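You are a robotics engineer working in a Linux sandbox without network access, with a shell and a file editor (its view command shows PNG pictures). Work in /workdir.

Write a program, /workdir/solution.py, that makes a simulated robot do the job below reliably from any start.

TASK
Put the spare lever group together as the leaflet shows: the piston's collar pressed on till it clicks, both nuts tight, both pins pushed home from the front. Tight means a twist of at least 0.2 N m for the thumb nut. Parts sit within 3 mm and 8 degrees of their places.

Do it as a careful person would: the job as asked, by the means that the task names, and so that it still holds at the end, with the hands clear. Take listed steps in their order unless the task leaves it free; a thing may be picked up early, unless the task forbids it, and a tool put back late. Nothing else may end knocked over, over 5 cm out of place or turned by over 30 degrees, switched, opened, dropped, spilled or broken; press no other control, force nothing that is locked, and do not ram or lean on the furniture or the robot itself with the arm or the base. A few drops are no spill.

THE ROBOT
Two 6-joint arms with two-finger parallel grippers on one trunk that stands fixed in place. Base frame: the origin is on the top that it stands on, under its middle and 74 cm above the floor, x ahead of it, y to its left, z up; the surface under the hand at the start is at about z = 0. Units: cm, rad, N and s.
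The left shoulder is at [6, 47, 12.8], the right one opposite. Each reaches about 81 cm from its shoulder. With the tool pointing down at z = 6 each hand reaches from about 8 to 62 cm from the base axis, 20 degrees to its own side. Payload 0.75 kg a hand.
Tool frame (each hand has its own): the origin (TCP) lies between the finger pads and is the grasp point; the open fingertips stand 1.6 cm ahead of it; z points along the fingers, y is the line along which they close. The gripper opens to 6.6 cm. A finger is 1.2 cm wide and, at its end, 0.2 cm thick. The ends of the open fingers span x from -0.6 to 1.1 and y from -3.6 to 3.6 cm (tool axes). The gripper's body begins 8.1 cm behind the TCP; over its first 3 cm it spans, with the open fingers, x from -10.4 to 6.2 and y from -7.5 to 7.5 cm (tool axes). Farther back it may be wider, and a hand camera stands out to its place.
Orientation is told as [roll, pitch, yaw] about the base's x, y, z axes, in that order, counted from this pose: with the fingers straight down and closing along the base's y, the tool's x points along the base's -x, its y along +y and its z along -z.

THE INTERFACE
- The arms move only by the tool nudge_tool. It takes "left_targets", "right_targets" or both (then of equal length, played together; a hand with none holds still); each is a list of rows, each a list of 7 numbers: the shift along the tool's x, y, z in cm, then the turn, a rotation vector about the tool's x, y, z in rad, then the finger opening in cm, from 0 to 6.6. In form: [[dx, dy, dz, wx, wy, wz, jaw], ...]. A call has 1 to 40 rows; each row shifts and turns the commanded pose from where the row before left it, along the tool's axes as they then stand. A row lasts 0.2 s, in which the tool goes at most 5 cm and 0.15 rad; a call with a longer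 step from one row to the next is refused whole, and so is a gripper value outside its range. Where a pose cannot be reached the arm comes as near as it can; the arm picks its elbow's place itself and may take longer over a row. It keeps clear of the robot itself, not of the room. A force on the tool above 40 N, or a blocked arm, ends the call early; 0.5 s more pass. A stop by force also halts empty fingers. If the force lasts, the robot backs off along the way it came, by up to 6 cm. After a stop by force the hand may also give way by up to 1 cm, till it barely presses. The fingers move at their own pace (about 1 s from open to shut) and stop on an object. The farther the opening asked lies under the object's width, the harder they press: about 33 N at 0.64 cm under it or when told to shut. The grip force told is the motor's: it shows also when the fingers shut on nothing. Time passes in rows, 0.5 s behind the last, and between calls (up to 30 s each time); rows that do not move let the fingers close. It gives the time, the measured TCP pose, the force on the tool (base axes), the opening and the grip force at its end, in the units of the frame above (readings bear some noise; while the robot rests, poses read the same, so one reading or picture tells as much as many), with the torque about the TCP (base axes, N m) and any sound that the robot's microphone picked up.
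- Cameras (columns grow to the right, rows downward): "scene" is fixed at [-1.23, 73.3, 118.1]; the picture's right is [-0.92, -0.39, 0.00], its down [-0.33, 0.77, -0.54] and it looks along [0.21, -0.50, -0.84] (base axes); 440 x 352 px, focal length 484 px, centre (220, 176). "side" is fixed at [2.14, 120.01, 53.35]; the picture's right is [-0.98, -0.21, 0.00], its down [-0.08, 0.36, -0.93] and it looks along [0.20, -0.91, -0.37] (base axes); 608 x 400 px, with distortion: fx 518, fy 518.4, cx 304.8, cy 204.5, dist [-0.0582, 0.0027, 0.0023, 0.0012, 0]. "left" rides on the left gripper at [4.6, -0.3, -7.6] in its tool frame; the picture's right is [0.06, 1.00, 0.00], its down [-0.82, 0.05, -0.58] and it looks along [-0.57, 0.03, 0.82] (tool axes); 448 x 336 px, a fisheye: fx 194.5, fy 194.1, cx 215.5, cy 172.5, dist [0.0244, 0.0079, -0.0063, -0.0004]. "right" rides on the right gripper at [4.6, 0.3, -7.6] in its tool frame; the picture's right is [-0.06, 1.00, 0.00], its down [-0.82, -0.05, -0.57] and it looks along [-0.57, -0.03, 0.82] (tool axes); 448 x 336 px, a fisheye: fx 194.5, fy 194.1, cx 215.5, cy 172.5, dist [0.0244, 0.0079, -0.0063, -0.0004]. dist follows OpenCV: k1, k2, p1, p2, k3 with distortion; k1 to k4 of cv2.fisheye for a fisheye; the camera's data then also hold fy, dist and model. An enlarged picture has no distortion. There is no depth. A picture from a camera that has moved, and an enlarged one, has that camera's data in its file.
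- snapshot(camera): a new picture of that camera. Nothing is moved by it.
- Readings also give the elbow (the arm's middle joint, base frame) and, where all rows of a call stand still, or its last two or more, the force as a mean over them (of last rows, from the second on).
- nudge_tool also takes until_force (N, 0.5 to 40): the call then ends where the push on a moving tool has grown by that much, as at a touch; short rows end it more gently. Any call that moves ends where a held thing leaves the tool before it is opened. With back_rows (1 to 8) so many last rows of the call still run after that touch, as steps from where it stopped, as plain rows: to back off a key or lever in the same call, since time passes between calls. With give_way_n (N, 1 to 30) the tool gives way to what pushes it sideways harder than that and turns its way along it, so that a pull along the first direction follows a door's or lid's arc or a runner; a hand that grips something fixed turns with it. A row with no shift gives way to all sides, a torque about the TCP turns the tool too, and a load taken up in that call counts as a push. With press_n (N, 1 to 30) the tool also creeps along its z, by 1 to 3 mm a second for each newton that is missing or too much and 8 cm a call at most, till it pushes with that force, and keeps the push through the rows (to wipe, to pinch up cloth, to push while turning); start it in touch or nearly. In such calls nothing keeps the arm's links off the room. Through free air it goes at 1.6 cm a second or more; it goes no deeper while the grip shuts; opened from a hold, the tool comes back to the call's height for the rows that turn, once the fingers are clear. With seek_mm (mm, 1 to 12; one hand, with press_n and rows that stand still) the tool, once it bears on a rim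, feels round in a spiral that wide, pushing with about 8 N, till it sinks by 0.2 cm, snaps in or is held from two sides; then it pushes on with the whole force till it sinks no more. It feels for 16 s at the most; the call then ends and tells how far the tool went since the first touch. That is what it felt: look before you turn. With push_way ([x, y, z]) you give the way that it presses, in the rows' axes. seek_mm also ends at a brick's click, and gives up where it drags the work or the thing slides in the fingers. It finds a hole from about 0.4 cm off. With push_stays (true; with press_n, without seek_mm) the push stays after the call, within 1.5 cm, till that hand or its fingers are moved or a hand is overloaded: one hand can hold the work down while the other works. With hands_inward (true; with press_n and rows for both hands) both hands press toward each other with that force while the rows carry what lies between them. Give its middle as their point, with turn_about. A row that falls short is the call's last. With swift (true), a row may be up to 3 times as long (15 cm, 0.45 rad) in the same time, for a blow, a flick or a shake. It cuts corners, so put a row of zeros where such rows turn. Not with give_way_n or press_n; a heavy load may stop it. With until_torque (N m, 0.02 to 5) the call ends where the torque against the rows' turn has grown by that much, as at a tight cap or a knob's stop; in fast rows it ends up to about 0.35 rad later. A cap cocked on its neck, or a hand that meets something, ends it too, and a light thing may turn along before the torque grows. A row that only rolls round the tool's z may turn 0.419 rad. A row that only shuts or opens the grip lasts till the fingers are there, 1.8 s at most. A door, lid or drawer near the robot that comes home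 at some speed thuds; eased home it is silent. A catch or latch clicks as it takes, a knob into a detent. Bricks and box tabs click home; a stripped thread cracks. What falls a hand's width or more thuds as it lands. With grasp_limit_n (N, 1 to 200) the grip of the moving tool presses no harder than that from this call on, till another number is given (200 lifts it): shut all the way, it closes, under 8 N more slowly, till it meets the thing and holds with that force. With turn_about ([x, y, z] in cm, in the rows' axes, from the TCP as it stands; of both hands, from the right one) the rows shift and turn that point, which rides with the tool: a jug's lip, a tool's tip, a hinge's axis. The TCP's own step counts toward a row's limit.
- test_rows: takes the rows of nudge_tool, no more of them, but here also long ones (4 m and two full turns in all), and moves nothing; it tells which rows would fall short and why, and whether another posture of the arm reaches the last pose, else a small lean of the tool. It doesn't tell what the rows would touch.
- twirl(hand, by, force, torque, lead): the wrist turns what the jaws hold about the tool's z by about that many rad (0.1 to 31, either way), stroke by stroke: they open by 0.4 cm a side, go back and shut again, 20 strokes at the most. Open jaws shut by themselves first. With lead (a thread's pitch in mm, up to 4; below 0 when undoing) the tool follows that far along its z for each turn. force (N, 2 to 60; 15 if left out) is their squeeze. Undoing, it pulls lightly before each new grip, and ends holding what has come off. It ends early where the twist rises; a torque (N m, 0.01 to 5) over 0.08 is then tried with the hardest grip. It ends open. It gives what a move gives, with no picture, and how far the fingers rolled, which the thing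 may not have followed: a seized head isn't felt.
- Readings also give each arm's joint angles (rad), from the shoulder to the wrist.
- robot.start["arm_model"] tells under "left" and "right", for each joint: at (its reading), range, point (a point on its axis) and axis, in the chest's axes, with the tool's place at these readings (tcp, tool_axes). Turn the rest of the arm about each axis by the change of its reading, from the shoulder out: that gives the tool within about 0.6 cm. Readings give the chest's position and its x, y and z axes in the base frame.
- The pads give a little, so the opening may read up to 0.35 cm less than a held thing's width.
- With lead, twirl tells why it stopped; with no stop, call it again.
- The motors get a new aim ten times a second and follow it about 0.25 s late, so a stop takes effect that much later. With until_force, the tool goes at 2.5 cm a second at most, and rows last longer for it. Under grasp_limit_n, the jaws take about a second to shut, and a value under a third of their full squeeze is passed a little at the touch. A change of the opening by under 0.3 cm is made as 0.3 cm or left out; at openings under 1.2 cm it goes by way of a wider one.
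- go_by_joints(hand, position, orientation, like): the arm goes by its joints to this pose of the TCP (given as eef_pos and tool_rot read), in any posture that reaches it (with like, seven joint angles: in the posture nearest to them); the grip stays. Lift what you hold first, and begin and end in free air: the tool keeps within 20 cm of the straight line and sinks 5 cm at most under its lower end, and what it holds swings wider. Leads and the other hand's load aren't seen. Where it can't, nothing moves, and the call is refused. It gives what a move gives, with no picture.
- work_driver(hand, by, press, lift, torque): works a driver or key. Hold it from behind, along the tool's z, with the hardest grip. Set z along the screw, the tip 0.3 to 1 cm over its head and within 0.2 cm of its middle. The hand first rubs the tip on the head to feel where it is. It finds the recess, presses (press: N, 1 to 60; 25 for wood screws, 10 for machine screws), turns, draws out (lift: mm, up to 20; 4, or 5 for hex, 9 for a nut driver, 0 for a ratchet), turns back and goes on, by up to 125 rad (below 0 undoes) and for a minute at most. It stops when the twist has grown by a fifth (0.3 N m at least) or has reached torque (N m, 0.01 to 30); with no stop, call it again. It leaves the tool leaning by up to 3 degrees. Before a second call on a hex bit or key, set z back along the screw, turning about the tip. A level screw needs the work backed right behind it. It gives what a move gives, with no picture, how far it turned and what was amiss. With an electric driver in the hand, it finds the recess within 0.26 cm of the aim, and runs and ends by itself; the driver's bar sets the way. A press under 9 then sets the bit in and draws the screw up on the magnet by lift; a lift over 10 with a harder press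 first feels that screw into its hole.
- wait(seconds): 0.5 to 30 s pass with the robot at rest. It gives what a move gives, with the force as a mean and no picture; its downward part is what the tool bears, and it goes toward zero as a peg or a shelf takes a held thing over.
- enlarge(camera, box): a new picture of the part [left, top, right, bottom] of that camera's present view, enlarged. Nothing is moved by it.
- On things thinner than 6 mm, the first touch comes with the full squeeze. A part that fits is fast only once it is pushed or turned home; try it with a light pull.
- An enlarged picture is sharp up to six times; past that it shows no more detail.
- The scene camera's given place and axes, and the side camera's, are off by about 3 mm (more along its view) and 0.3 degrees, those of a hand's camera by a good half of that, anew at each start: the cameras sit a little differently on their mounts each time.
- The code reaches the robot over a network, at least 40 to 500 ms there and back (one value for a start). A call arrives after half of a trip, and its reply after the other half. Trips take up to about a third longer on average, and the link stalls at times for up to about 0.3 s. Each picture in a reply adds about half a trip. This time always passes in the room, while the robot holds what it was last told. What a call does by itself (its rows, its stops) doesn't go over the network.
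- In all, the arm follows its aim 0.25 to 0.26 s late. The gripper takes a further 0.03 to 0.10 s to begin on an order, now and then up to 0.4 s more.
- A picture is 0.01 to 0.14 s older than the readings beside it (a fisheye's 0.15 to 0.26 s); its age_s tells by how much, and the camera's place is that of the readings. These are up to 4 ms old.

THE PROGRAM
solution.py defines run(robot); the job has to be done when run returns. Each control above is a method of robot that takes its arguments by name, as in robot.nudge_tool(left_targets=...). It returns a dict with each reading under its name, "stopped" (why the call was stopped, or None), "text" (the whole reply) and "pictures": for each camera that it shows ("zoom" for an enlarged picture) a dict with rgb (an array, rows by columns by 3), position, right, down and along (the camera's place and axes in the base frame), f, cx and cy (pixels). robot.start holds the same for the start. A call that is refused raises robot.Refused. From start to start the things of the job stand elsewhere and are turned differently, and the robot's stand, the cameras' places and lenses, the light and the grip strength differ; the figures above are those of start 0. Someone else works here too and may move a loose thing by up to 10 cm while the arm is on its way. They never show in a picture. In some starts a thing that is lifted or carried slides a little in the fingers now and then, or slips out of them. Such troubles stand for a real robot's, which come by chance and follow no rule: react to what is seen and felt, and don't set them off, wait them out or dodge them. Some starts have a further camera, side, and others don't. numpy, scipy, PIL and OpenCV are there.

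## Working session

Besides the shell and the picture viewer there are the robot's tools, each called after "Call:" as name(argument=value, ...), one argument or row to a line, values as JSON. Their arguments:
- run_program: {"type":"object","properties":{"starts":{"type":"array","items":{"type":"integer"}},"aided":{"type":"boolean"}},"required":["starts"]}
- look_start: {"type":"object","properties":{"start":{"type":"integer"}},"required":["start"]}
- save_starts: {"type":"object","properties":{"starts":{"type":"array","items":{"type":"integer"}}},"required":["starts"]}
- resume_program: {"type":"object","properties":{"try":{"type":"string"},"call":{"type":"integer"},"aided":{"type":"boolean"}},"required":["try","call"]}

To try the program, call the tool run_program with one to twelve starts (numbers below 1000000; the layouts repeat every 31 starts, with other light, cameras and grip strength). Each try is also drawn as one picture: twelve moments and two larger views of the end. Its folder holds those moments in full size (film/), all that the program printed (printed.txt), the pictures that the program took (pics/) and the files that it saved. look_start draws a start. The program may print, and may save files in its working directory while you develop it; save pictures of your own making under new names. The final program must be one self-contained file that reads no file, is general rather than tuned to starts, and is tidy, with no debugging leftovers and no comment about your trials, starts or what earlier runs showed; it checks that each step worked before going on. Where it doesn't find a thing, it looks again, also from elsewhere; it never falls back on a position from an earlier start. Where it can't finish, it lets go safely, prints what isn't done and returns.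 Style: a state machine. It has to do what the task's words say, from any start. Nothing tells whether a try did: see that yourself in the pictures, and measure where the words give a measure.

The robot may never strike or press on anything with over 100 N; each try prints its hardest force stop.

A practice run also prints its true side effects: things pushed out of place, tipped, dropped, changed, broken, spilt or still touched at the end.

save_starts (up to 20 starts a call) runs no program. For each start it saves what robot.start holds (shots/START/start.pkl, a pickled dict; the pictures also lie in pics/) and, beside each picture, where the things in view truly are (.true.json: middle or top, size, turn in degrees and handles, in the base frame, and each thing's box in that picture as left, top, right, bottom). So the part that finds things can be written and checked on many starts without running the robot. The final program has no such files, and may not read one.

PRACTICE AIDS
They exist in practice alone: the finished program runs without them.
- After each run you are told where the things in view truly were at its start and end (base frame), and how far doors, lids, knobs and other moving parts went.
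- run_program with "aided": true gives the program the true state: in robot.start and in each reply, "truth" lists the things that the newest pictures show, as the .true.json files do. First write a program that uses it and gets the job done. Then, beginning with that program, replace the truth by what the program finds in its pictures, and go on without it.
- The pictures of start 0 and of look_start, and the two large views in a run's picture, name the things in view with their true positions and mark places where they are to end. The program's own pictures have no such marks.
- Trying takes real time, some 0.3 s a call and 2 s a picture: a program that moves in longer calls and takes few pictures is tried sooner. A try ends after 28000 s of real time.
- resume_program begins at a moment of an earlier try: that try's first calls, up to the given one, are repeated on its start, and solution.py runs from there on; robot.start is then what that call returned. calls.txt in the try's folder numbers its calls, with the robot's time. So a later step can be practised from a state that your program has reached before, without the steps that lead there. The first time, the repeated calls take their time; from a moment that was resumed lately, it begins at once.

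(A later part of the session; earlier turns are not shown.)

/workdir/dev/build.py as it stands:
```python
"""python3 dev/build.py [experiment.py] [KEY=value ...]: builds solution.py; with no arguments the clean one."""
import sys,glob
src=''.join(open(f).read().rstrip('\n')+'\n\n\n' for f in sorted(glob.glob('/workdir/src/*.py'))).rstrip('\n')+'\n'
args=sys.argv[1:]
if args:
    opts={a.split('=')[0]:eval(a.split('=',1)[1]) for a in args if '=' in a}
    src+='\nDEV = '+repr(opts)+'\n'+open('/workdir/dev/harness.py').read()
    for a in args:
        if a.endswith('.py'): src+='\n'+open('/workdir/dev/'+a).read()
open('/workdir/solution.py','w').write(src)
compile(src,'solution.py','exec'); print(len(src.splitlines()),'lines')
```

```bash
cd /workdir && python3 dev/build.py && diff solution.py dev/clean_0640.py && echo same && cat src/l_job.py src/i_find.py
```

```text
2793 lines
same
# ---------------------------------------------------------------- the job

TRIES_A_STEP = 7
EASY_REACH = 59.7
SEATED_WITHIN = 0.3, math.radians(6)


class Step:
    """A step of the leaflet: a part to bring to its place, or an `action` on a part that is there."""

    def __init__(self, text, thing, place=None, guides=(), action=None):
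        self.text, self.thing, self.place, self.guides, self.action = text, thing, place, list(guides), action
        self.done, self.troubles, self.relays, self.shunned = False, 0, 0, []


class Job:
    """The state machine: each state does its work and gives the next state."""

    def __init__(self, robot):
        self.cell = cell = Fitter(robot)
        head, board, liner, piston = (cell.add(kind) for kind in (HEAD, BOARD, LINER, PISTON))
        low_seal, high_seal, collar, spacer, *nuts = (cell.add(kind) for kind in (SEAL, SEAL, COLLAR, SPACER, NUT, NUT))
        cover, lever, *pins = stocked = [cell.add(kind) for kind, _ in ON_BOARD]
        for thing, (kind, pose) in zip(stocked, ON_BOARD):
            berth = Place(board, pose, 2.9, axis=FRONT) if kind is PIN else None
            thing.put(pose, spread(0.06, 0.03, 0.006, 0.008), board, berth)
        self.head, self.piston, on_rod = head, piston, [head, piston]

        def seat(text, thing, guides, z, *way_in):
            return Step(text, thing, Place(head, shift(z=z), *way_in), guides)

        self.steps = [
            seat("put the liner in", liner, [head], 3.2, 6.5, 1.15, [5.92]),
            seat("put the piston in", piston, [head], 3.0, 7.2, 0.05, [6.6]),
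            seat("put the first seal on", low_seal, on_rod, 3.8, 12.6, 5.75, [12.0, 5.8]),
            seat("put the spacer ring on", spacer, on_rod, 4.6, 11.8, 4.9, [11.2, 5.0]),
            seat("put the second seal on", high_seal, on_rod, 5.4, 11.0, 4.15, [10.4, 4.2]),
            seat("put the collar on", collar, on_rod, 6.2, 10.2, 4.4, [9.6, 7.8]),
            Step("press the collar till it clicks", collar, action=partial(cell.press_collar, collar, piston)),
            seat("put the cover on", cover, on_rod, 9.6, 6.8, 1.85, [6.2, 1.92])]
        for nut, y in zip(nuts, (STUD_Y, -STUD_Y)):
            self.steps += [Step("start a thumb nut", nut, Place(head, shift(0, y, 11.3), 1.2, 0.7), [head]),
                           Step("run a thumb nut down", nut, action=partial(self.turn_nut, nut, cell.run_down))]
        self.steps += [Step("tighten a thumb nut", nut, action=partial(self.turn_nut, nut, cell.tighten))
                       for nut in reversed(nuts)]
        self.steps += [Step("turn the piston rod into line", piston, action=partial(cell.square_piston, piston)),
                       Step("put the lever on", lever, Place(head, shift(0.08, 0, PIVOT_Z), 2.6, 0.05, [1.8]), on_rod)]
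        self.steps += [Step("put a pin in", pin, PinHole(lever, x, slides=x == POST_X), [lever, head])
                       for pin, x in zip(pins, (POST_X, 0.0))]
        self.steps += [Step("push a pin home", pin, action=partial(cell.push_pin, pin)) for pin in reversed(pins)]
        self.step, self.move, self.state = self.steps[0], None, self.survey

    def run(self):
        while self.state:
            try:
                self.state = self.state()
            except Exception as trouble:
                print(f"Trouble while trying to {self.step.text}: {trouble}")
                self.step.troubles += 1
                self.state = {self.give_up: self.finish, self.finish: None}.get(self.state, self.recover)
        undone = [step.text for step in self.steps if not step.done]
        print("Not done: " + "; ".join(undone) if undone else "The lever group is put together.")

    def survey(self):
        self.cell.survey()
        return self.draw_closer

    def draw_closer(self):
        if self.head.found and min(norm((self.head.pose[:3, 3] - arm.shoulder)[:2]) for arm in self.cell.arms) > EASY_REACH:
            self.cell.draw_closer(self.head)
        return self.choose

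    def choose(self):
        cell = self.cell
        for step in self.steps:
            step.done &= step.thing.berth is not None
        if all(step.done for step in self.steps):
            return self.finish
        self.step = step = next(step for step in self.steps if not step.done)
        if max(step.troubles, step.relays) >= TRIES_A_STEP:
            return self.give_up
        if cell.missing():
            return self.search
        if step.action:
            return self.fasten
        if step.thing.berth is step.place:
            return self.check
        return self.fit if any(arm.held for arm in cell.arms) else self.fetch

    def search(self):
        self.cell.search()
        for thing in self.cell.missing():
            thing.may_have_fallen = True
        if self.cell.missing():
            raise Trouble("not found: " + ", ".join(thing.kind.name for thing in self.cell.missing()))
        return self.choose

    def fetch(self):
        cell, thing = self.cell, self.step.thing
        cell.reckon_with(thing.kind.kg)
        move = first_move(thing, self.step.place, cell.rooms(thing), self.step.shunned)
        if move is None:
            return self.make_room
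        self.move = move
        cell.take(thing, move)
        return self.fit

    def make_room(self):
        """There is no grip for the step's part; take a loose part that is near it away."""
        cell, thing = self.cell, self.step.thing
        loose = [t for t in cell.things if t is not thing and t.kind in ALIKE and not t.holder]
        for other in sorted(loose, key=lambda t: norm(t.middle() - thing.middle())):
            move = move_away(other, thing.middle(), cell.rooms(other))
            if move:
                self.move = move
                cell.take(other, move)
                return self.fit
        raise Trouble(f"no grip for the {thing.kind.name}")

    def fit(self):
        cell, step, arm, place = self.cell, self.step, self.move.arm, self.move.place
        thing, home = arm.held, place is step.place
        turn = cell.bring(arm, place, step.guides if home else [])
        if home and thing.kind is NUT:
            cell.start_nut(arm, place, turn)
        cell.let_go(arm, place, turn)
        if home:
            return self.check
        step.relays += 1
        cell.sight(arm, thing)
        return self.choose

    def check(self):
        """See or feel that the part is in its place; if it is not, it is taken again from where it is."""
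        cell, step, arm = self.cell, self.step, self.move.arm
        thing, kind = step.thing, step.thing.kind
        if kind is COVER:
            arm, height = cell.press_cover(thing, self.piston)
            step.done = abs(height) < 0.35
            if not step.done:
                thing.put(shift(z=height) @ thing.pose, spread(0.2, 0.3, 0.08, 0.06), thing.holder, thing.berth)
                cell.look(arm, [thing])
        elif kind is PIN:
            cell.doubt_after_push(step.place)
            cell.sight_all(arm, step.guides[::-1])
            step.done = cell.gauge_pin(arm, thing) < 0.8 and step.place.slid() < 0.55
        elif kind in STACKED:
            cameras = [arm.camera, cell.other(arm).camera, *cell.fixed_cameras]
            step.done = any(cell.sees_stacked(camera, thing) for camera in cameras)
            if not step.done:
                thing.lose([thing.whereabouts(), thing.taken_from])
                raise Trouble(f"the {kind.name} is not seen in the liner")
        else:
            seat = thing.pose
            cell.belief.loosen(thing, spread(0.15 * (kind is LEVER), 0.3, 0.02, 0.02))
            if not cell.look(arm, [*step.guides[:1], thing])[-1]:
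                cell.sight(arm, thing)
            off = gap(seat, thing.pose)
            thing.correct(np.r_[UP * max(0.0, -off[2]), 0, 0, 0])
            step.done = max(norm(off[:2]), off[2]) < SEATED_WITHIN[0] and norm(off[3:5]) < SEATED_WITHIN[1]
        if not step.done:
            return self.take_again()
        return self.choose

    def take_again(self):
        print(f"The {self.step.thing.kind.name} is not in its place; taking it again.")
        self.step.troubles += 1
        return self.fetch if self.step.troubles < TRIES_A_STEP else self.give_up

    def fasten(self):
        self.step.action()
        self.step.done = True
        return self.choose

    def turn_nut(self, nut, how):
        strokes = self.cell.grasp_nut(nut)
        how(strokes)
        self.cell.withdraw(strokes.arm, [nut])

    def recover(self):
        """Get both hands into free air; a part that keeps giving trouble is set down and gripped anew."""
        cell = self.cell
        if self.step.troubles > TRIES_A_STEP + 2:
            return self.give_up
        if self.move and self.step.troubles > 1:
            self.step.shunned.append(self.move)
        for arm in cell.arms:
            cell.check_load(arm, self.move and self.move.place)
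            cell.retreat(arm)
            thing = arm.held
            if thing and self.step.troubles % 2 == 0 and cell.set_down(arm):
                cell.sight(arm, thing)
        return self.survey if cell.clutter is Unsurveyed else self.choose

    def give_up(self):
        for arm in self.cell.arms:
            if arm.held:
                self.cell.set_down(arm, anyhow=True)
        return self.finish

    def finish(self):
        for arm in self.cell.arms:
            self.cell.park(arm)


def run(robot):
    Job(robot).run()
# ---------------------------------------------------------------- finding the parts

STATIONS = [(0, 20), (5, 38), (30, 44), (48, 46), (75, 28), (40, 26)]  # degrees inward and cm from the shoulder
STATION_HEIGHT = 30.0
LYING_CLEARNESS = 0.72  # the edges of a part that lies on its side show so much less clearly
STACKED = (SEAL, SPACER, COLLAR)
ALIKE = (LINER, PISTON, *STACKED)
HEAD_TOP = np.array([(x, y, z) for x, z in ((-5.6, 15.8), (3.5, 9.1), (-3.5, 9.1)) for y in (-1, 1)] + [
    (0, y, z) for y in (-5.8, 5.8) for z in (9.1, 11.5)])
CIRCLE = np.array([(math.cos(a), math.sin(a), 0.0) for a in np.arange(0, 2 * math.pi, 0.1)])
BOARD_AREA = grid((-10.5, 10.6, 0.4), (-12, 12.1, 0.4), (BOARD_TOP, 1)).reshape(-1, 3)


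def station(arm, inward, radius):
    """A posture for looking down on the table."""
    R = rot_z(-math.copysign(math.radians(inward), arm.shoulder[1]))
    return arm_angles(arm.shoulder, frame(R @ DOWNWARD, np.r_[(arm.shoulder + R[:, 0] * radius)[:2], STATION_HEIGHT]))


class Finder(Cell):
    """The cell with the skill of finding things."""

    def park(self, arm):
        q = station(arm, *STATIONS[0])
        if np.abs(arm.q - q).max() > 0.1:
            self.travel(arm, q)

    def rate(self, view, kind, pose, taken):
        """How well a part of this kind near this pose explains the view, and its pose in the camera's axes."""
        back = inv(view.pose())
        turn = {0: 0.01, 1: 0.08, 2: 0.8 if kind is PISTON else 0.1}[kind.symmetry] if stands_up(pose) else 0.15
        axes = in_axes(back[:3, :3])
        cov = axes @ spread(0.6, 0.5 if view.camera.holder else 0.1, 0.03, turn) @ axes.T
        riders = [(back @ pose @ t.pose, t.body()) for t in self.things
                  if t.found and isinstance(t.holder, Thing) and t.holder.kind is kind]
        fit = locate(view.picture, kind.body, back @ pose, cov, riders)
        if fit is None or fit.count < 20:
            return 0.0, None
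        clearness = 1.0 if stands_up(pose) else LYING_CLEARNESS
        return fit.score / clearness * view.overlap(kind, view.pose() @ fit.pose, taken), fit.pose

    def spot(self, view, thing, rest, holder=None):
        """Look for a thing in this pose of `rest`, on the table or on the board, and check it in an enlarged picture."""
        kind, camera = thing.kind, view.camera
        known = self.solids([holder, *(t for t in self.things if t.lost)])
        taken = view.covered(known, 0)
        spots = carry(holder.world(), BOARD_AREA) if holder else WORK_AREA
        if not stands_up(rest):
            spots = spots[self.clutter.distance(spots + 2 * UP) > 1.0]
        poses = view.likely_poses(kind, rest, spots, taken)
        rated = sorted(((*self.rate(view, kind, pose, taken), pose) for pose in poses), key=lambda r: -r[0])
        for rating, seen, pose in rated[:3]:
            if rating < 0.3:
                break
            rough = view.pose() @ seen
            twins = [t.middle() for t in self.things if t.kind is kind and not t.lost]
            if any(norm(twin - carry(rough, kind.middle)) < 1.4 * kind.radius for twin in twins):
                continue
            close = self.view(camera, carry(rough, kind.points))
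            taken = close.covered(known, 0)
            turned_round = flat(*2 * carry(rough, kind.middle)[:2], 0, math.pi) @ rough
            nears = [rough] + [turned_round] * (kind.symmetry == 1 or not stands_up(rest))
            rating, seen = max((self.rate(close, kind, near, taken) for near in nears), key=lambda r: r[0])
            rivals = [k for k in ALIKE if k is not kind and kind in ALIKE]
            in_view = close.sample(close.open, carry(rough, kind.points)).mean()
            if rating > 0.42 and in_view > 0.7 and all(self.rate(close, k, rough, taken)[0] < rating for k in rivals):
                if self.adopt(close, thing, seen, rest, holder):
                    return True
        return False

    def adopt(self, view, thing, seen, rest, holder):
        """Take a pose in the camera's axes, set level on its top, as the place of a thing."""
        M = view.pose() @ seen
        pose = flat(M[0, 3], M[1, 3], BOARD_TOP if holder else 0.0, yaw_of(M @ inv(rest))) @ rest
        cov = spread(5.0, 0.02, 0.003, 0.3 if thing.kind.symmetry or not stands_up(rest) else 0.01)
        thing.put(inv(holder.world()) @ pose if holder else pose, cov, holder)
        thing.found = bool(self.measure(view.picture, view.camera, thing, 0.45 if stands_up(rest) else 0.38, [seen]))
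        return thing.found

    def search_with(self, camera):
        """Look for all that is lost in one new view; gives the view."""
        view = self.view(camera)
        board = next(t for t in self.things if t.kind is BOARD)
        for thing in self.missing():
            kind = thing.kind
            rests = [rest_of(kind)] + ([TIPPED[kind]] if thing.may_have_fallen and kind in TIPPED else [])
            if (kind is NUT and not board.found or self.seen_at_haunt(camera, thing)
                    or any(self.spot(view, thing, rest) for rest in rests)):
                continue
            if (kind is NUT or thing.haunts and kind not in (HEAD, BOARD)) and board.found and self.in_sight(camera, board):
                self.spot(self.view(camera, board.points()), thing, rests[0], board)
        return view

    def seen_at_haunt(self, camera, thing):
        """Look for a lost thing near the places where it is most likely to be."""
        for (pose, holder, berth), doubt in itertools.product(thing.haunts, (0.2, 1.0)):
            thing.put(pose, doubt ** 2 * spread(1.0, 0.3 if holder else 0.05, 0.08 if holder else 0.03, 0.1), holder, berth)
            sees = self.sees_stacked if berth and thing.kind in STACKED else self.sees_near
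            if not thing.lost and sees(camera, thing):
                return True
            thing.found = False
        return False

    def sees_near(self, camera, thing):
        around = (thing.points()[::5, None] + 1.5 * CUBE).reshape(-1, 3)
        return (self.in_sight(camera, thing) and not self.is_hidden(camera, thing)
                and self.measure(self.picture(camera, around, 60), camera, thing, 0.6))

    def sees_stacked(self, camera, ring):
        """Whether a ring tops the stack in the liner, in which dark and bright rings take turns.

        The stack may hang on the piston's boss until the collar is pressed.
        """
        head = ring.holder
        if not camera.lens.shows(camera.lens.project(carry(inv(camera.world()), ring.middle())), 10):
            return False
        view = self.view(camera, carry(head.world(), HEAD_TOP))
        self.belief.loosen(head, spread(0.1, 0, 0, 0.008))
        if not self.measure(view.picture, camera, head):
            return False

        def shades(radius, z):
            points = carry(head.world(), CIRCLE * radius + UP * z)
            seen = view.sample(view.open, points)
            for pose, body in self.blockers(camera, ring):
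                for shape in body:
                    seen &= ~shape.hides(inv(pose)[:3, 3], carry(inv(camera.world() @ pose), points), 0.98)
            return view.sample(view.picture.rgb[..., 0], points[seen])

        lip, face = shades(2.78, LIP_Z), ring.pose[2, 3] + (0.4 if ring.kind is COLLAR else 0.8)
        tops = [shades(1.9, face + hang) for hang in (0.0, 0.6, 1.2, 1.8)]
        return len(lip) > 20 and any(len(top) > 12 and np.mean((top < 0.28 * np.median(lip)) == (ring.kind is SEAL)) > 0.7
                                     for top in tops)

    def sight_tongue(self, camera, piston):
        """Find how the piston is turned, from the flat end of its rod."""
        if not stands_up(piston.world()):
            return
        picture = self.picture(camera, carry(piston.world(), CUBE * 1.4 + (0, 0, 11.6)), 60)
        seen = inv(camera.world()) @ piston.world()
        self.belief.loosen(piston, spread(0, 0, 0, 1.0))
        starts = [seen @ flat(0, 0, 0, a) for a in np.radians(np.arange(-75, 91, 15))]
        if not self.measure(picture, camera, piston, 0.36, starts):
            piston.put(piston.pose, spread(0.15, 0.03, 0.004, 0.1), piston.holder, piston.berth)

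    def in_sight(self, camera, thing):
        uv = camera.lens.project(carry(inv(camera.world()), thing.middle()))
        if camera.holder:
            return abs(uv[0] - camera.lens.centre[0]) < 110 and 20 < uv[1] < camera.lens.centre[1] - 30
        return bool(camera.lens.shows(uv, 10))

    def glance_round(self, camera, most=4):
        """Measure some things that the camera has in sight, the large ones first."""
        near = [t for t in self.things if not t.lost and not t.holder and self.in_sight(camera, t)]
        for thing in near[:most]:
            if self.measure(self.picture(camera, thing.points(), 60), camera, thing, 0.5) and thing.kind is PISTON:
                self.sight_tongue(camera, thing)

    def check_table(self, arm):
        """Make sure from above that the things near the hand still stand where they did."""
        view = self.view(arm.camera)
        near = [t for t in self.things if not (t.lost or t.holder) and norm((t.middle() - arm.world()[:3, 3])[:2]) < 25]
        gone = [thing for thing in near if view.lacks(thing)]
        for thing in gone:
            thing.lose()
        if gone:
            raise Trouble("not in its place: " + ", ".join(thing.kind.name for thing in gone))

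    def missing(self):
        return [t for t in self.things if not t.found]

    def search(self, whole=False):
        """Look for what is lost from more and more places; for the `whole` round, gives all views."""
        views = []
        for arm in self.arms:
            if not arm.held and arm.jaw < JAW_MAX and clearance(arm, arm.q, JAW_MAX, self.room(arm), NO_LOAD) > 1.0:
                self.set_jaw(arm, JAW_MAX, rows=3)
        for camera in [arm.camera for arm in self.arms if not whole] + self.fixed_cameras:
            if whole or self.missing():
                views.append(self.search_with(camera))
        for arm, (index, where) in itertools.product(self.arms, enumerate(STATIONS)):
            if not (whole or self.missing()):
                break
            self.park(self.other(arm))
            if self.route(arm, station(arm, *where)) is not None:
                self.travel(arm, station(arm, *where))
                self.glance_round(arm.camera)
                views += [self.search_with(camera) for camera in [arm.camera] + self.fixed_cameras[:1] * (index % 2 == 0)]
        return views

    def survey(self):
        """Find the parts, learn how the arms and cameras stand, and map what else is on the table."""
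        for arm in self.arms:
            self.park(arm)
            for width in (1.2, 3.0, JAW_MAX):
                self.set_jaw(arm, width, rows=4)
                self.measure_fingers(arm)
        views = self.search(whole=True)
        self.clutter = Clutter(views, self.stands() + self.solids())
```

```bash
cd /workdir && cat src/c_parts.py src/e_belief.py
```

```text
# ---------------------------------------------------------------- solids, for keeping clear

def block(x0, x1, y0, y1, z0, z1, corner=0.0, hole=0.0, at=np.eye(4)):
    """A solid: its pose, and its half sizes, corner radius and the radius of a hole along its z."""
    middle = shift((x0 + x1) / 2, (y0 + y1) / 2, (z0 + z1) / 2)
    return at @ middle, np.array([(x1 - x0) / 2, (y1 - y0) / 2, (z1 - z0) / 2, corner, hole])


def column(r, z0, z1, hole=0.0, at=np.eye(4)):
    return block(-r, r, -r, r, z0, z1, r, hole, at)


def posed(pose, solids):
    return [(pose @ at, size) for at, size in solids]


def skin(corners, spacing):
    """Points on the sides of a solid given by two matching loops of corners, and on its ends."""
    low, high = (np.array(c, float) for c in corners)
    levels = np.linspace(0, 1, int(math.ceil(np.linalg.norm(high - low, axis=1).max() / spacing)) + 1)
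    points = []
    for t in levels:
        ring = low + (high - low) * t
        for a, b in zip(ring, np.roll(ring, -1, 0)):
            points.append(np.linspace(a, b, int(math.ceil(norm(b - a) / spacing + 1e-6)), endpoint=False))
    for ring in (low, high):
        n = int(math.ceil(max(norm(ring[1] - ring[0]), norm(ring[2] - ring[1])) / spacing)) + 1
        points += [np.linspace(a, b, n)[1:-1] for a, b in
                   zip(np.linspace(ring[0], ring[1], n)[1:-1], np.linspace(ring[3], ring[2], n)[1:-1])]
    return np.vstack(points)


def solid_skin(solid, spacing):
    at, (x, y, z, corner, hole) = solid
    points = skin([[(a, b, h) for a, b in outline(-x, x, -y, y)] for h in (-z, z)], spacing)
    core = np.clip(points[:, :2], [corner - x, corner - y], [x - corner, y - corner])
    off = points[:, :2] - core
    points[:, :2] = core + off * np.minimum(1, corner / (np.linalg.norm(off, axis=1, keepdims=True) + 1e-9))
    return carry(at, points[np.hypot(points[:, 0], points[:, 1]) >= hole])


class Room:
    """Solids, the table and other clutter, with the distance from points to the nearest of them."""

    def __init__(self, solids, clutter=None, table=True):
        self.back = np.array([inv(at)[:3] for at, _ in solids]).reshape(-1, 3, 4)
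        self.size = np.array([size for _, size in solids]).reshape(-1, 5)
        self.clutter, self.table = clutter, table

    def distance(self, points, within=6.0):
        nearest = np.minimum(points[:, 2], within) if self.table else np.full(len(points), within)
        if self.clutter:
            nearest = np.minimum(nearest, self.clutter.distance(points))
        middle = (points.min(0) + points.max(0)) / 2
        span = norm(points.max(0) - middle) + within
        near = np.linalg.norm(np.maximum(np.abs(self.back @ np.r_[middle, 1]) - self.size[:, :3], 0), axis=1) < span
        if near.any():
            local = np.abs(self.back[near, :, :3] @ points.T + self.back[near, :, 3:])
            x, y, z, corner, hole = self.size[near].T[:, :, None]
            across = outside(local[:, 0] - x + corner, local[:, 1] - y + corner) - corner
            across = np.where(hole > 0, np.maximum(across, hole - np.hypot(local[:, 0], local[:, 1])), across)
            nearest = np.minimum(nearest, outside(across, local[:, 2] - z).min(0))
        return nearest


def outside(a, b):
    """The signed distance to the quadrant in which a and b are both below zero."""
    return np.hypot(np.maximum(a, 0), np.maximum(b, 0)) + np.minimum(np.maximum(a, b), 0)


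# ---------------------------------------------------------------- the parts, each in its own frame

class Kind:
    """A kind of part: the shapes that show, the solids to keep clear of, and its symmetry about z (0: round)."""

    def __init__(self, name, body, solids, symmetry, kg=0.1):
        self.name, self.body, self.solids, self.symmetry, self.kg = name, body, solids, symmetry, kg
        self.points = np.vstack([solid_skin(s, 0.9) for s in solids])
        self.low, self.high = self.points.min(0), self.points.max(0)
        self.middle = (self.low + self.high) / 2
        self.radius = float(np.linalg.norm(self.points - self.middle, axis=1).max())


ALONG_X, ALONG_Y = frame(rot_y(math.pi / 2)), frame(rot_x(-math.pi / 2))
FRONT = np.array([0.0, -1.0, 0.0])  # the side of the head's label, and of the pins' heads on the board
POST_X, STUD_Y, LIP_Z, STUD_TOP, PIVOT_Z, ROD_TOP = -4.8, 4.6, 9.62, 11.52, 14.8, 15.8


def tongue(x, hole_z):
    """The flat end with a cross hole that the post and the piston rod have."""
    flats = outline(x - 0.68, x + 0.68, -0.4, 0.4)
    return [prism(flats, hole_z - 0.8, hole_z + 0.68, holes=[((x, 0, hole_z), (0, 1, 0), 0.435)]),
            prism(flats, hole_z + 0.68, hole_z + 1, top=outline(x - 0.5, x + 0.5, -0.22, 0.22), draw="ts"),
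            bore(0.343, 0.08, -0.4, 0.4, shift(x, 0, hole_z) @ ALONG_Y)]


def ring(inner, outer, c, squash=0.0):
    """A ring with chamfers, squashed along its y by a share of its width."""
    return [Lathe([(inner, c), (inner, 0.8 - c), (inner + c, 0.8), (outer - c, 0.8), (outer, 0.8 - c), (outer, c),
                   (outer - c, 0), (inner + c, 0), (inner, c)], np.diag([1, 1 - squash, 1, 1]),
                  walls=(4,), mute=(6, 7, 8))]


def seal_body(width=4.8):
    return ring(1.45, 2.4, 0.08, max(0.0, 1 - (width + 0.05) / 4.8))


def cheek(y0, y1):
    pivots = (0.0, POST_X)
    return [prism(outline(-6.0, 2.6, -0.8, 0.8, 0.27, 2), y0, y1, ALONG_Y,
                  holes=[((x, 0, 0), (0, 0, 1), 0.435) for x in pivots]),
            *(bore(0.344, 0.08, y0, y1, shift(x) @ ALONG_Y) for x in pivots)]


HEAD = Kind(
    "group head",
    [box(-6.56, 14.58, -5.35, 5.35, 0, 1.2),
     box(4.8, 10.86, -4.31, -2.9, 1.1, 1.22, draw="t"),
     Lathe([(3.9, 1.2), (3.9, 2.24), (3.4, 2.74), (3.4, 8.12)], mute=(0, 2, 3), walls=()),
     prism(outline(-3.5, 3.5, -5.8, 5.8, 1.58), 8.12, 9.12, holes=[((0, 0, 0), (0, 0, 1), 2.865)]),
     Lathe([(2.855, 9.12), (2.745, 9.01), (2.745, 3.0)], mute=(2,), walls=()),
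     *(Lathe([(0.38, 9.12), (0.38, STUD_TOP - 0.08), (0.3, STUD_TOP), (0, STUD_TOP)], shift(0, y))
       for y in (STUD_Y, -STUD_Y)),
     Lathe([(0.795, 1.2), (0.795, 14.0), (0, 14.0)], shift(POST_X), mute=(0,)),
     *tongue(POST_X, PIVOT_Z),
     box(11.55, 13.51, -1.27, 1.27, 1.2, 13.58)],
    [block(-6.56, 14.58, -5.35, 5.35, 0, 1.2), column(3.9, 1.2, 8.12, 2.745),
     block(-3.5, 3.5, -5.8, 5.8, 8.12, 9.12, 1.58, 2.745),
     column(0.38, 9.12, STUD_TOP, at=shift(0, STUD_Y)), column(0.38, 9.12, STUD_TOP, at=shift(0, -STUD_Y)),
     column(0.8, 1.2, 14.0, at=shift(POST_X)), block(POST_X - 0.68, POST_X + 0.68, -0.4, 0.4, 14.0, ROD_TOP),
     block(11.55, 13.51, -1.27, 1.27, 1.2, 13.58)], 1)
BOARD_BLOCKS = [(-11.5, 11.5, -13, 13, 0, 0.8), (1, 10, 0, 2.03, 0.8, 4.82), (-9.52, -2.56, 7.34, 10.71, 0.8, 3.03),
                (6, 8.48, 7.34, 10.71, 0.8, 2.75), (-10, -3.05, -0.37, 0.37, 0.8, 1.8), (-10, -3.05, -5.37, -4.63, 0.8, 1.8)]
BOARD = Kind("parts board", [box(*b) for b in BOARD_BLOCKS], [block(*b) for b in BOARD_BLOCKS], 1)
LINER = Kind(
    "liner",
    [Lathe([(2.42, 0), (2.42, 6.27), (2.55, 6.4), (3.0, 6.4), (3.0, 6.1), (2.715, 6.1), (2.715, 0.15), (2.565, 0),
            (2.42, 0)], walls=(3, 5), mute=(7, 8))],
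    [column(2.715, 0, 6.1, 2.42), column(3.0, 6.1, 6.4, 2.42)], 0)
PISTON = Kind(
    "piston",
    [Lathe([(0, 0), (2.35, 0), (2.35, 0.78), (1.39, 0.78), (1.39, 2.98), (1.19, 3.18), (0.795, 3.18)]),
     Lathe([(0.795, 3.18), (0.795, 10.93), (0.725, 11.0), (0, 11.0)], mute=(0,)),
     *tongue(0, 11.8)],
    [column(2.35, 0, 0.8), column(1.39, 0.8, 3.2), column(0.8, 3.2, 11.0), block(-0.68, 0.68, -0.4, 0.4, 11.0, 12.8)], 2)
SEAL = Kind("seal", seal_body(), [column(2.4, 0, 0.8, 1.45)], 0)
SPACER = Kind("spacer ring", ring(1.43, 2.3, 0.087), [column(2.3, 0, 0.8, 1.43)], 0)
COLLAR = Kind(
    "collar",
    [Lathe([(0.828, 0), (0.828, 1.6), (1.25, 1.6), (1.35, 1.5), (1.35, 0.4), (2.2, 0.4), (2.2, 0), (0.828, 0)],
           walls=(3, 5), mute=(7,))],
    [column(2.2, 0, 0.4, 0.83), column(1.35, 0.4, 1.6, 0.83)], 0)
COVER_HOLES = [(0, 0.845), (STUD_Y, 0.454), (-STUD_Y, 0.454)]
COVER = Kind(
    "cover",
    [prism(outline(-2.9, 2.9, -5.8, 5.8, 1.39), 0, 1, holes=[((0, y, 0), (0, 0, 1), r + 0.125) for y, r in COVER_HOLES]),
     *(bore(r, 0.115, 0, 1, shift(0, y)) for y, r in COVER_HOLES)],
    [block(-2.9, 2.9, -5.8, 5.8, 0, 1, 1.39, 0.845)], 2, kg=0.54)
NUT = Kind("thumb nut", [Lathe([(0, 0), (1.28, 0), (1.25, 1.53), (0, 1.53)])], [column(1.3, 0, 1.6)], 0)
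LEVER = Kind(
    "lever",
    [*cheek(0.44, 0.84), *cheek(-0.84, -0.44), box(-4.08, -3.52, -0.44, 0.44, -0.8, 0.8),
     box(0.73, 2.6, -0.44, 0.44, -0.8, 0.8), Lathe([(0.48, 2.6), (0.48, 8.02)], ALONG_X),
     Lathe([(0, 8.02), (0.77, 8.02), (1.08, 9.19), (1.08, 16.02), (0.68, 16.84), (0, 16.84)], ALONG_X, mute=(2, 3))],
    [block(-6.0, 2.6, -0.84, 0.84, -0.8, 0.8), column(0.48, 2.6, 8.02, at=ALONG_X),
     column(1.1, 8.02, 16.84, at=ALONG_X)], 1)
PIN = Kind(
    "pin",
    [Lathe([(0, -1.6), (0.61, -1.6), (0.69, -1.52), (0.69, 0), (0.3, 0)], mute=(2,)),
     Lathe([(0.3, 0), (0.3, 2.2), (0.12, 2.5), (0, 2.5)], mute=(0, 1))],
    [column(0.69, -1.6, 0), column(0.3, 0, 2.5)], 0)

# Where the board keeps its parts.
ON_BOARD = [(COVER, shift(-6.54, -2.49, 1.8)), (LEVER, shift(-5.35, 9.03, 3.9)),
            (PIN, shift(2.97, -0.05, 3.37) @ ALONG_Y), (PIN, shift(8.0, -0.05, 3.37) @ ALONG_Y)]
BOARD_TOP = 0.8


def lying_on(low_rim, high_rim):
    """The pose in which a turned part lies on two of its rims, each given by its radius and its z."""
    R = rot_y(math.atan2(high_rim[1] - low_rim[1], high_rim[0] - low_rim[0])) @ rot_z(math.pi / 2)
    return frame(R, UP * (R[2] @ (0, low_rim[0], -low_rim[1])))


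TIPPED = {LINER: lying_on((2.715, 0.15), (3.0, 6.1)), PISTON: lying_on((2.35, 0.78), (0.795, 10.93))}


def stands_up(pose):
    return pose[2, 2] > 0.9


def rest_of(kind):
    """How a part lies on a level top."""
    return {PIN: shift(z=0.69) @ ALONG_X, LEVER: shift(z=0.8) @ frame(rot_y(-0.02))}.get(kind, np.eye(4))


# ---------------------------------------------------------------- the hand, in the tool's frame

JAW_MAX = 6.6
PINCH = np.array([0.385, 0.0, 1.575])  # between the ends of the fingertips
FINGER_LOOPS = [[(x, y, z) for x, y in outline(*span)] for z, span in (
    (1.575, (-0.117, 0.888, -0.008, 0.15)), (-3.5, (-1.95, 1.82, 0.51, 2.62)), (-5.0, (-2.6, 2.4, 0.65, 2.8)),
    (-7.8, (-2.0, 2.0, 0.75, 2.8)))]
KNUCKLE = [(2.4, 0.8, -3.9), (2.4, 2.8, -3.9)]
PALM = [block(-2.4, 2.4, -7.5, 7.5, -10.1, -7.7), block(2.4, 6.2, -1.4, 1.4, -9.8, -7.0),
        block(-11.0, -2.4, -2.3, 2.3, -14.5, -8.1), block(-3.2, 3.2, -3.5, 3.5, -22.0, -10.1)]
FINGER_SKIN = np.vstack([skin(FINGER_LOOPS[i:i + 2], spacing) for i, spacing in enumerate((0.5, 0.9, 1.2))])
PALM_SKIN = np.vstack([solid_skin(s, 1.6) for s in PALM])


def finger_points(width):
    side = FINGER_SKIN + (0, width / 2, 0)
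    return np.vstack([side, side * (1, -1, 1)])


def finger_body(width):
    """The fingers as the hand's camera sees them."""
    body = []
    for sign in (1, -1):
        tip, root, *rest = ([(x, sign * (y + width / 2), z) for x, y, z in ring] for ring in [*FINGER_LOOPS, KNUCKLE])
        half = [np.add(a, b) / 2 for a, b in zip(tip, root)]
        body += [Hull(tip + root, [(tip[2], tip[3]), (tip[0], half[0]), (tip[2], half[2])]), Hull(sum(rest, root))]
    return body


# ---------------------------------------------------------------- what is believed about poses

def spread(across, up, tilt, turn):
    """A pose's covariance from the standard deviations of its shifts and turns."""
    return np.diag([across, across, up, tilt, tilt, turn]) ** 2


def lever_to(point, origin):
    """Takes a shift and a turn about `origin` to the shift of `point` and that turn."""
    A = np.eye(6)
    A[:3, 3:] = -skew(point - origin)
    return A


def in_axes(R):
    return np.kron(np.eye(2), R)


class Belief:
    """One Kalman filter over the arms' joint offsets, the cameras' mounts and the poses of the things."""

    def __init__(self):
        self.members, self.cov = [], np.zeros((0, 0))

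    def enrol(self, member):
        self.members.append(member)
        self.cov = np.pad(self.cov, (0, 6))
        return slice(len(self.cov) - 6, len(self.cov))

    def restart(self, member, cov):
        self.cov[member.slot] = self.cov[:, member.slot] = 0
        self.loosen(member, cov)

    def loosen(self, member, cov):
        self.cov[member.slot, member.slot] += cov

    def expect(self, camera, thing, size):
        """The thing's pose in the camera's axes, the covariance of that, and its slopes by the filter's state."""
        C, M = camera.world(), thing.world()
        slopes = in_axes(C[:3, :3].T) @ (thing.slopes(M[:3, 3]) - camera.slopes(M[:3, 3]))
        guess = inv(C) @ M
        wobble = lever_to(guess[:3, 3], np.zeros(3))
        noise = wobble @ spread(0.015, 0.015, 0.001, 0.001) @ wobble.T + np.diag([0.02] * 3 + [0.025 / size] * 3) ** 2
        return guess, slopes @ self.cov @ slopes.T + noise, slopes

    def learn(self, expected, fit):
        """Take in a fit that was made with the expected pose and its covariance as the prior."""
        guess, cov, slopes = expected
        gain = self.cov @ slopes.T
        step = gain @ np.linalg.solve(cov, gap(guess, fit.pose))
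        self.cov -= gain @ np.linalg.solve(np.eye(6) + fit.info @ cov, fit.info) @ gain.T
        self.cov = (self.cov + self.cov.T) / 2
        for member in self.members:
            member.correct(step[member.slot])


class Node:
    """Something with an uncertain pose in its holder's frame, or in the base frame if it has no holder."""

    def __init__(self, belief, pose, cov, holder=None):
        self.belief, self.slot = belief, belief.enrol(self)
        self.put(pose, cov, holder)

    def put(self, pose, cov, holder=None):
        self.pose, self.holder = pose, holder
        self.belief.restart(self, cov)

    def world(self):
        return self.holder.world() @ self.pose if self.holder else self.pose

    def slopes(self, point):
        """How a point that rides on this node shifts and turns for a step of the filter's state."""
        slopes = self.holder.slopes(point) if self.holder else np.zeros((6, len(self.belief.cov)))
        axes = self.holder.world()[:3, :3] if self.holder else EYE
        slopes[:, self.slot] += lever_to(point, self.world()[:3, 3]) @ in_axes(axes)
        return slopes

    def correct(self, step):
        self.pose = nudged(self.pose, step)


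class Thing(Node):
    """A part, lost until it is put somewhere; `berth` is the place that it has to be drawn out of, if any."""

    def __init__(self, belief, kind):
        super().__init__(belief, np.eye(4), np.zeros((6, 6)))
        self.kind, self.found, self.haunts, self.taken_from, self.may_have_fallen = kind, False, [], None, False

    def put(self, pose, cov, holder=None, berth=None):
        super().put(pose, cov, holder)
        self.found, self.berth = True, berth

    def whereabouts(self):
        return self.pose, self.holder, self.berth

    def lose(self, haunts=None):
        """The thing has to be looked for, first at its `haunts`, or else in its berth and where it was."""
        seated = [(self.berth.pose, self.berth.holder, self.berth)] if self.berth else []
        self.found, self.haunts = False, haunts or seated + [self.whereabouts()]

    @property
    def lost(self):
        return not self.found or isinstance(self.holder, Thing) and self.holder.lost

    @property
    def placed(self):
        return bool(self.found or self.haunts) and (not isinstance(self.holder, Thing) or self.holder.placed)

    def body(self):
        return seal_body(self.holder.width) if self.kind is SEAL and isinstance(self.holder, Arm) else self.kind.body

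    def points(self):
        return carry(self.world(), self.kind.points)

    def middle(self):
        return carry(self.world(), self.kind.middle)

    def solids(self):
        return posed(self.world(), self.kind.solids)


class Camera(Node):
    """A camera, fixed or on a hand; `lens` is its picture from the start."""

    def __init__(self, belief, name, data, arm=None):
        self.name, self.lens, self.table_hue = name, Picture(data), None
        if arm:
            super().__init__(belief, inv(arm.world()) @ self.lens.pose, spread(0.2, 0.17, 0.003, 0.003), arm)
        else:
            super().__init__(belief, self.lens.pose, spread(0.4, 0.5, 0.006, 0.006))
```

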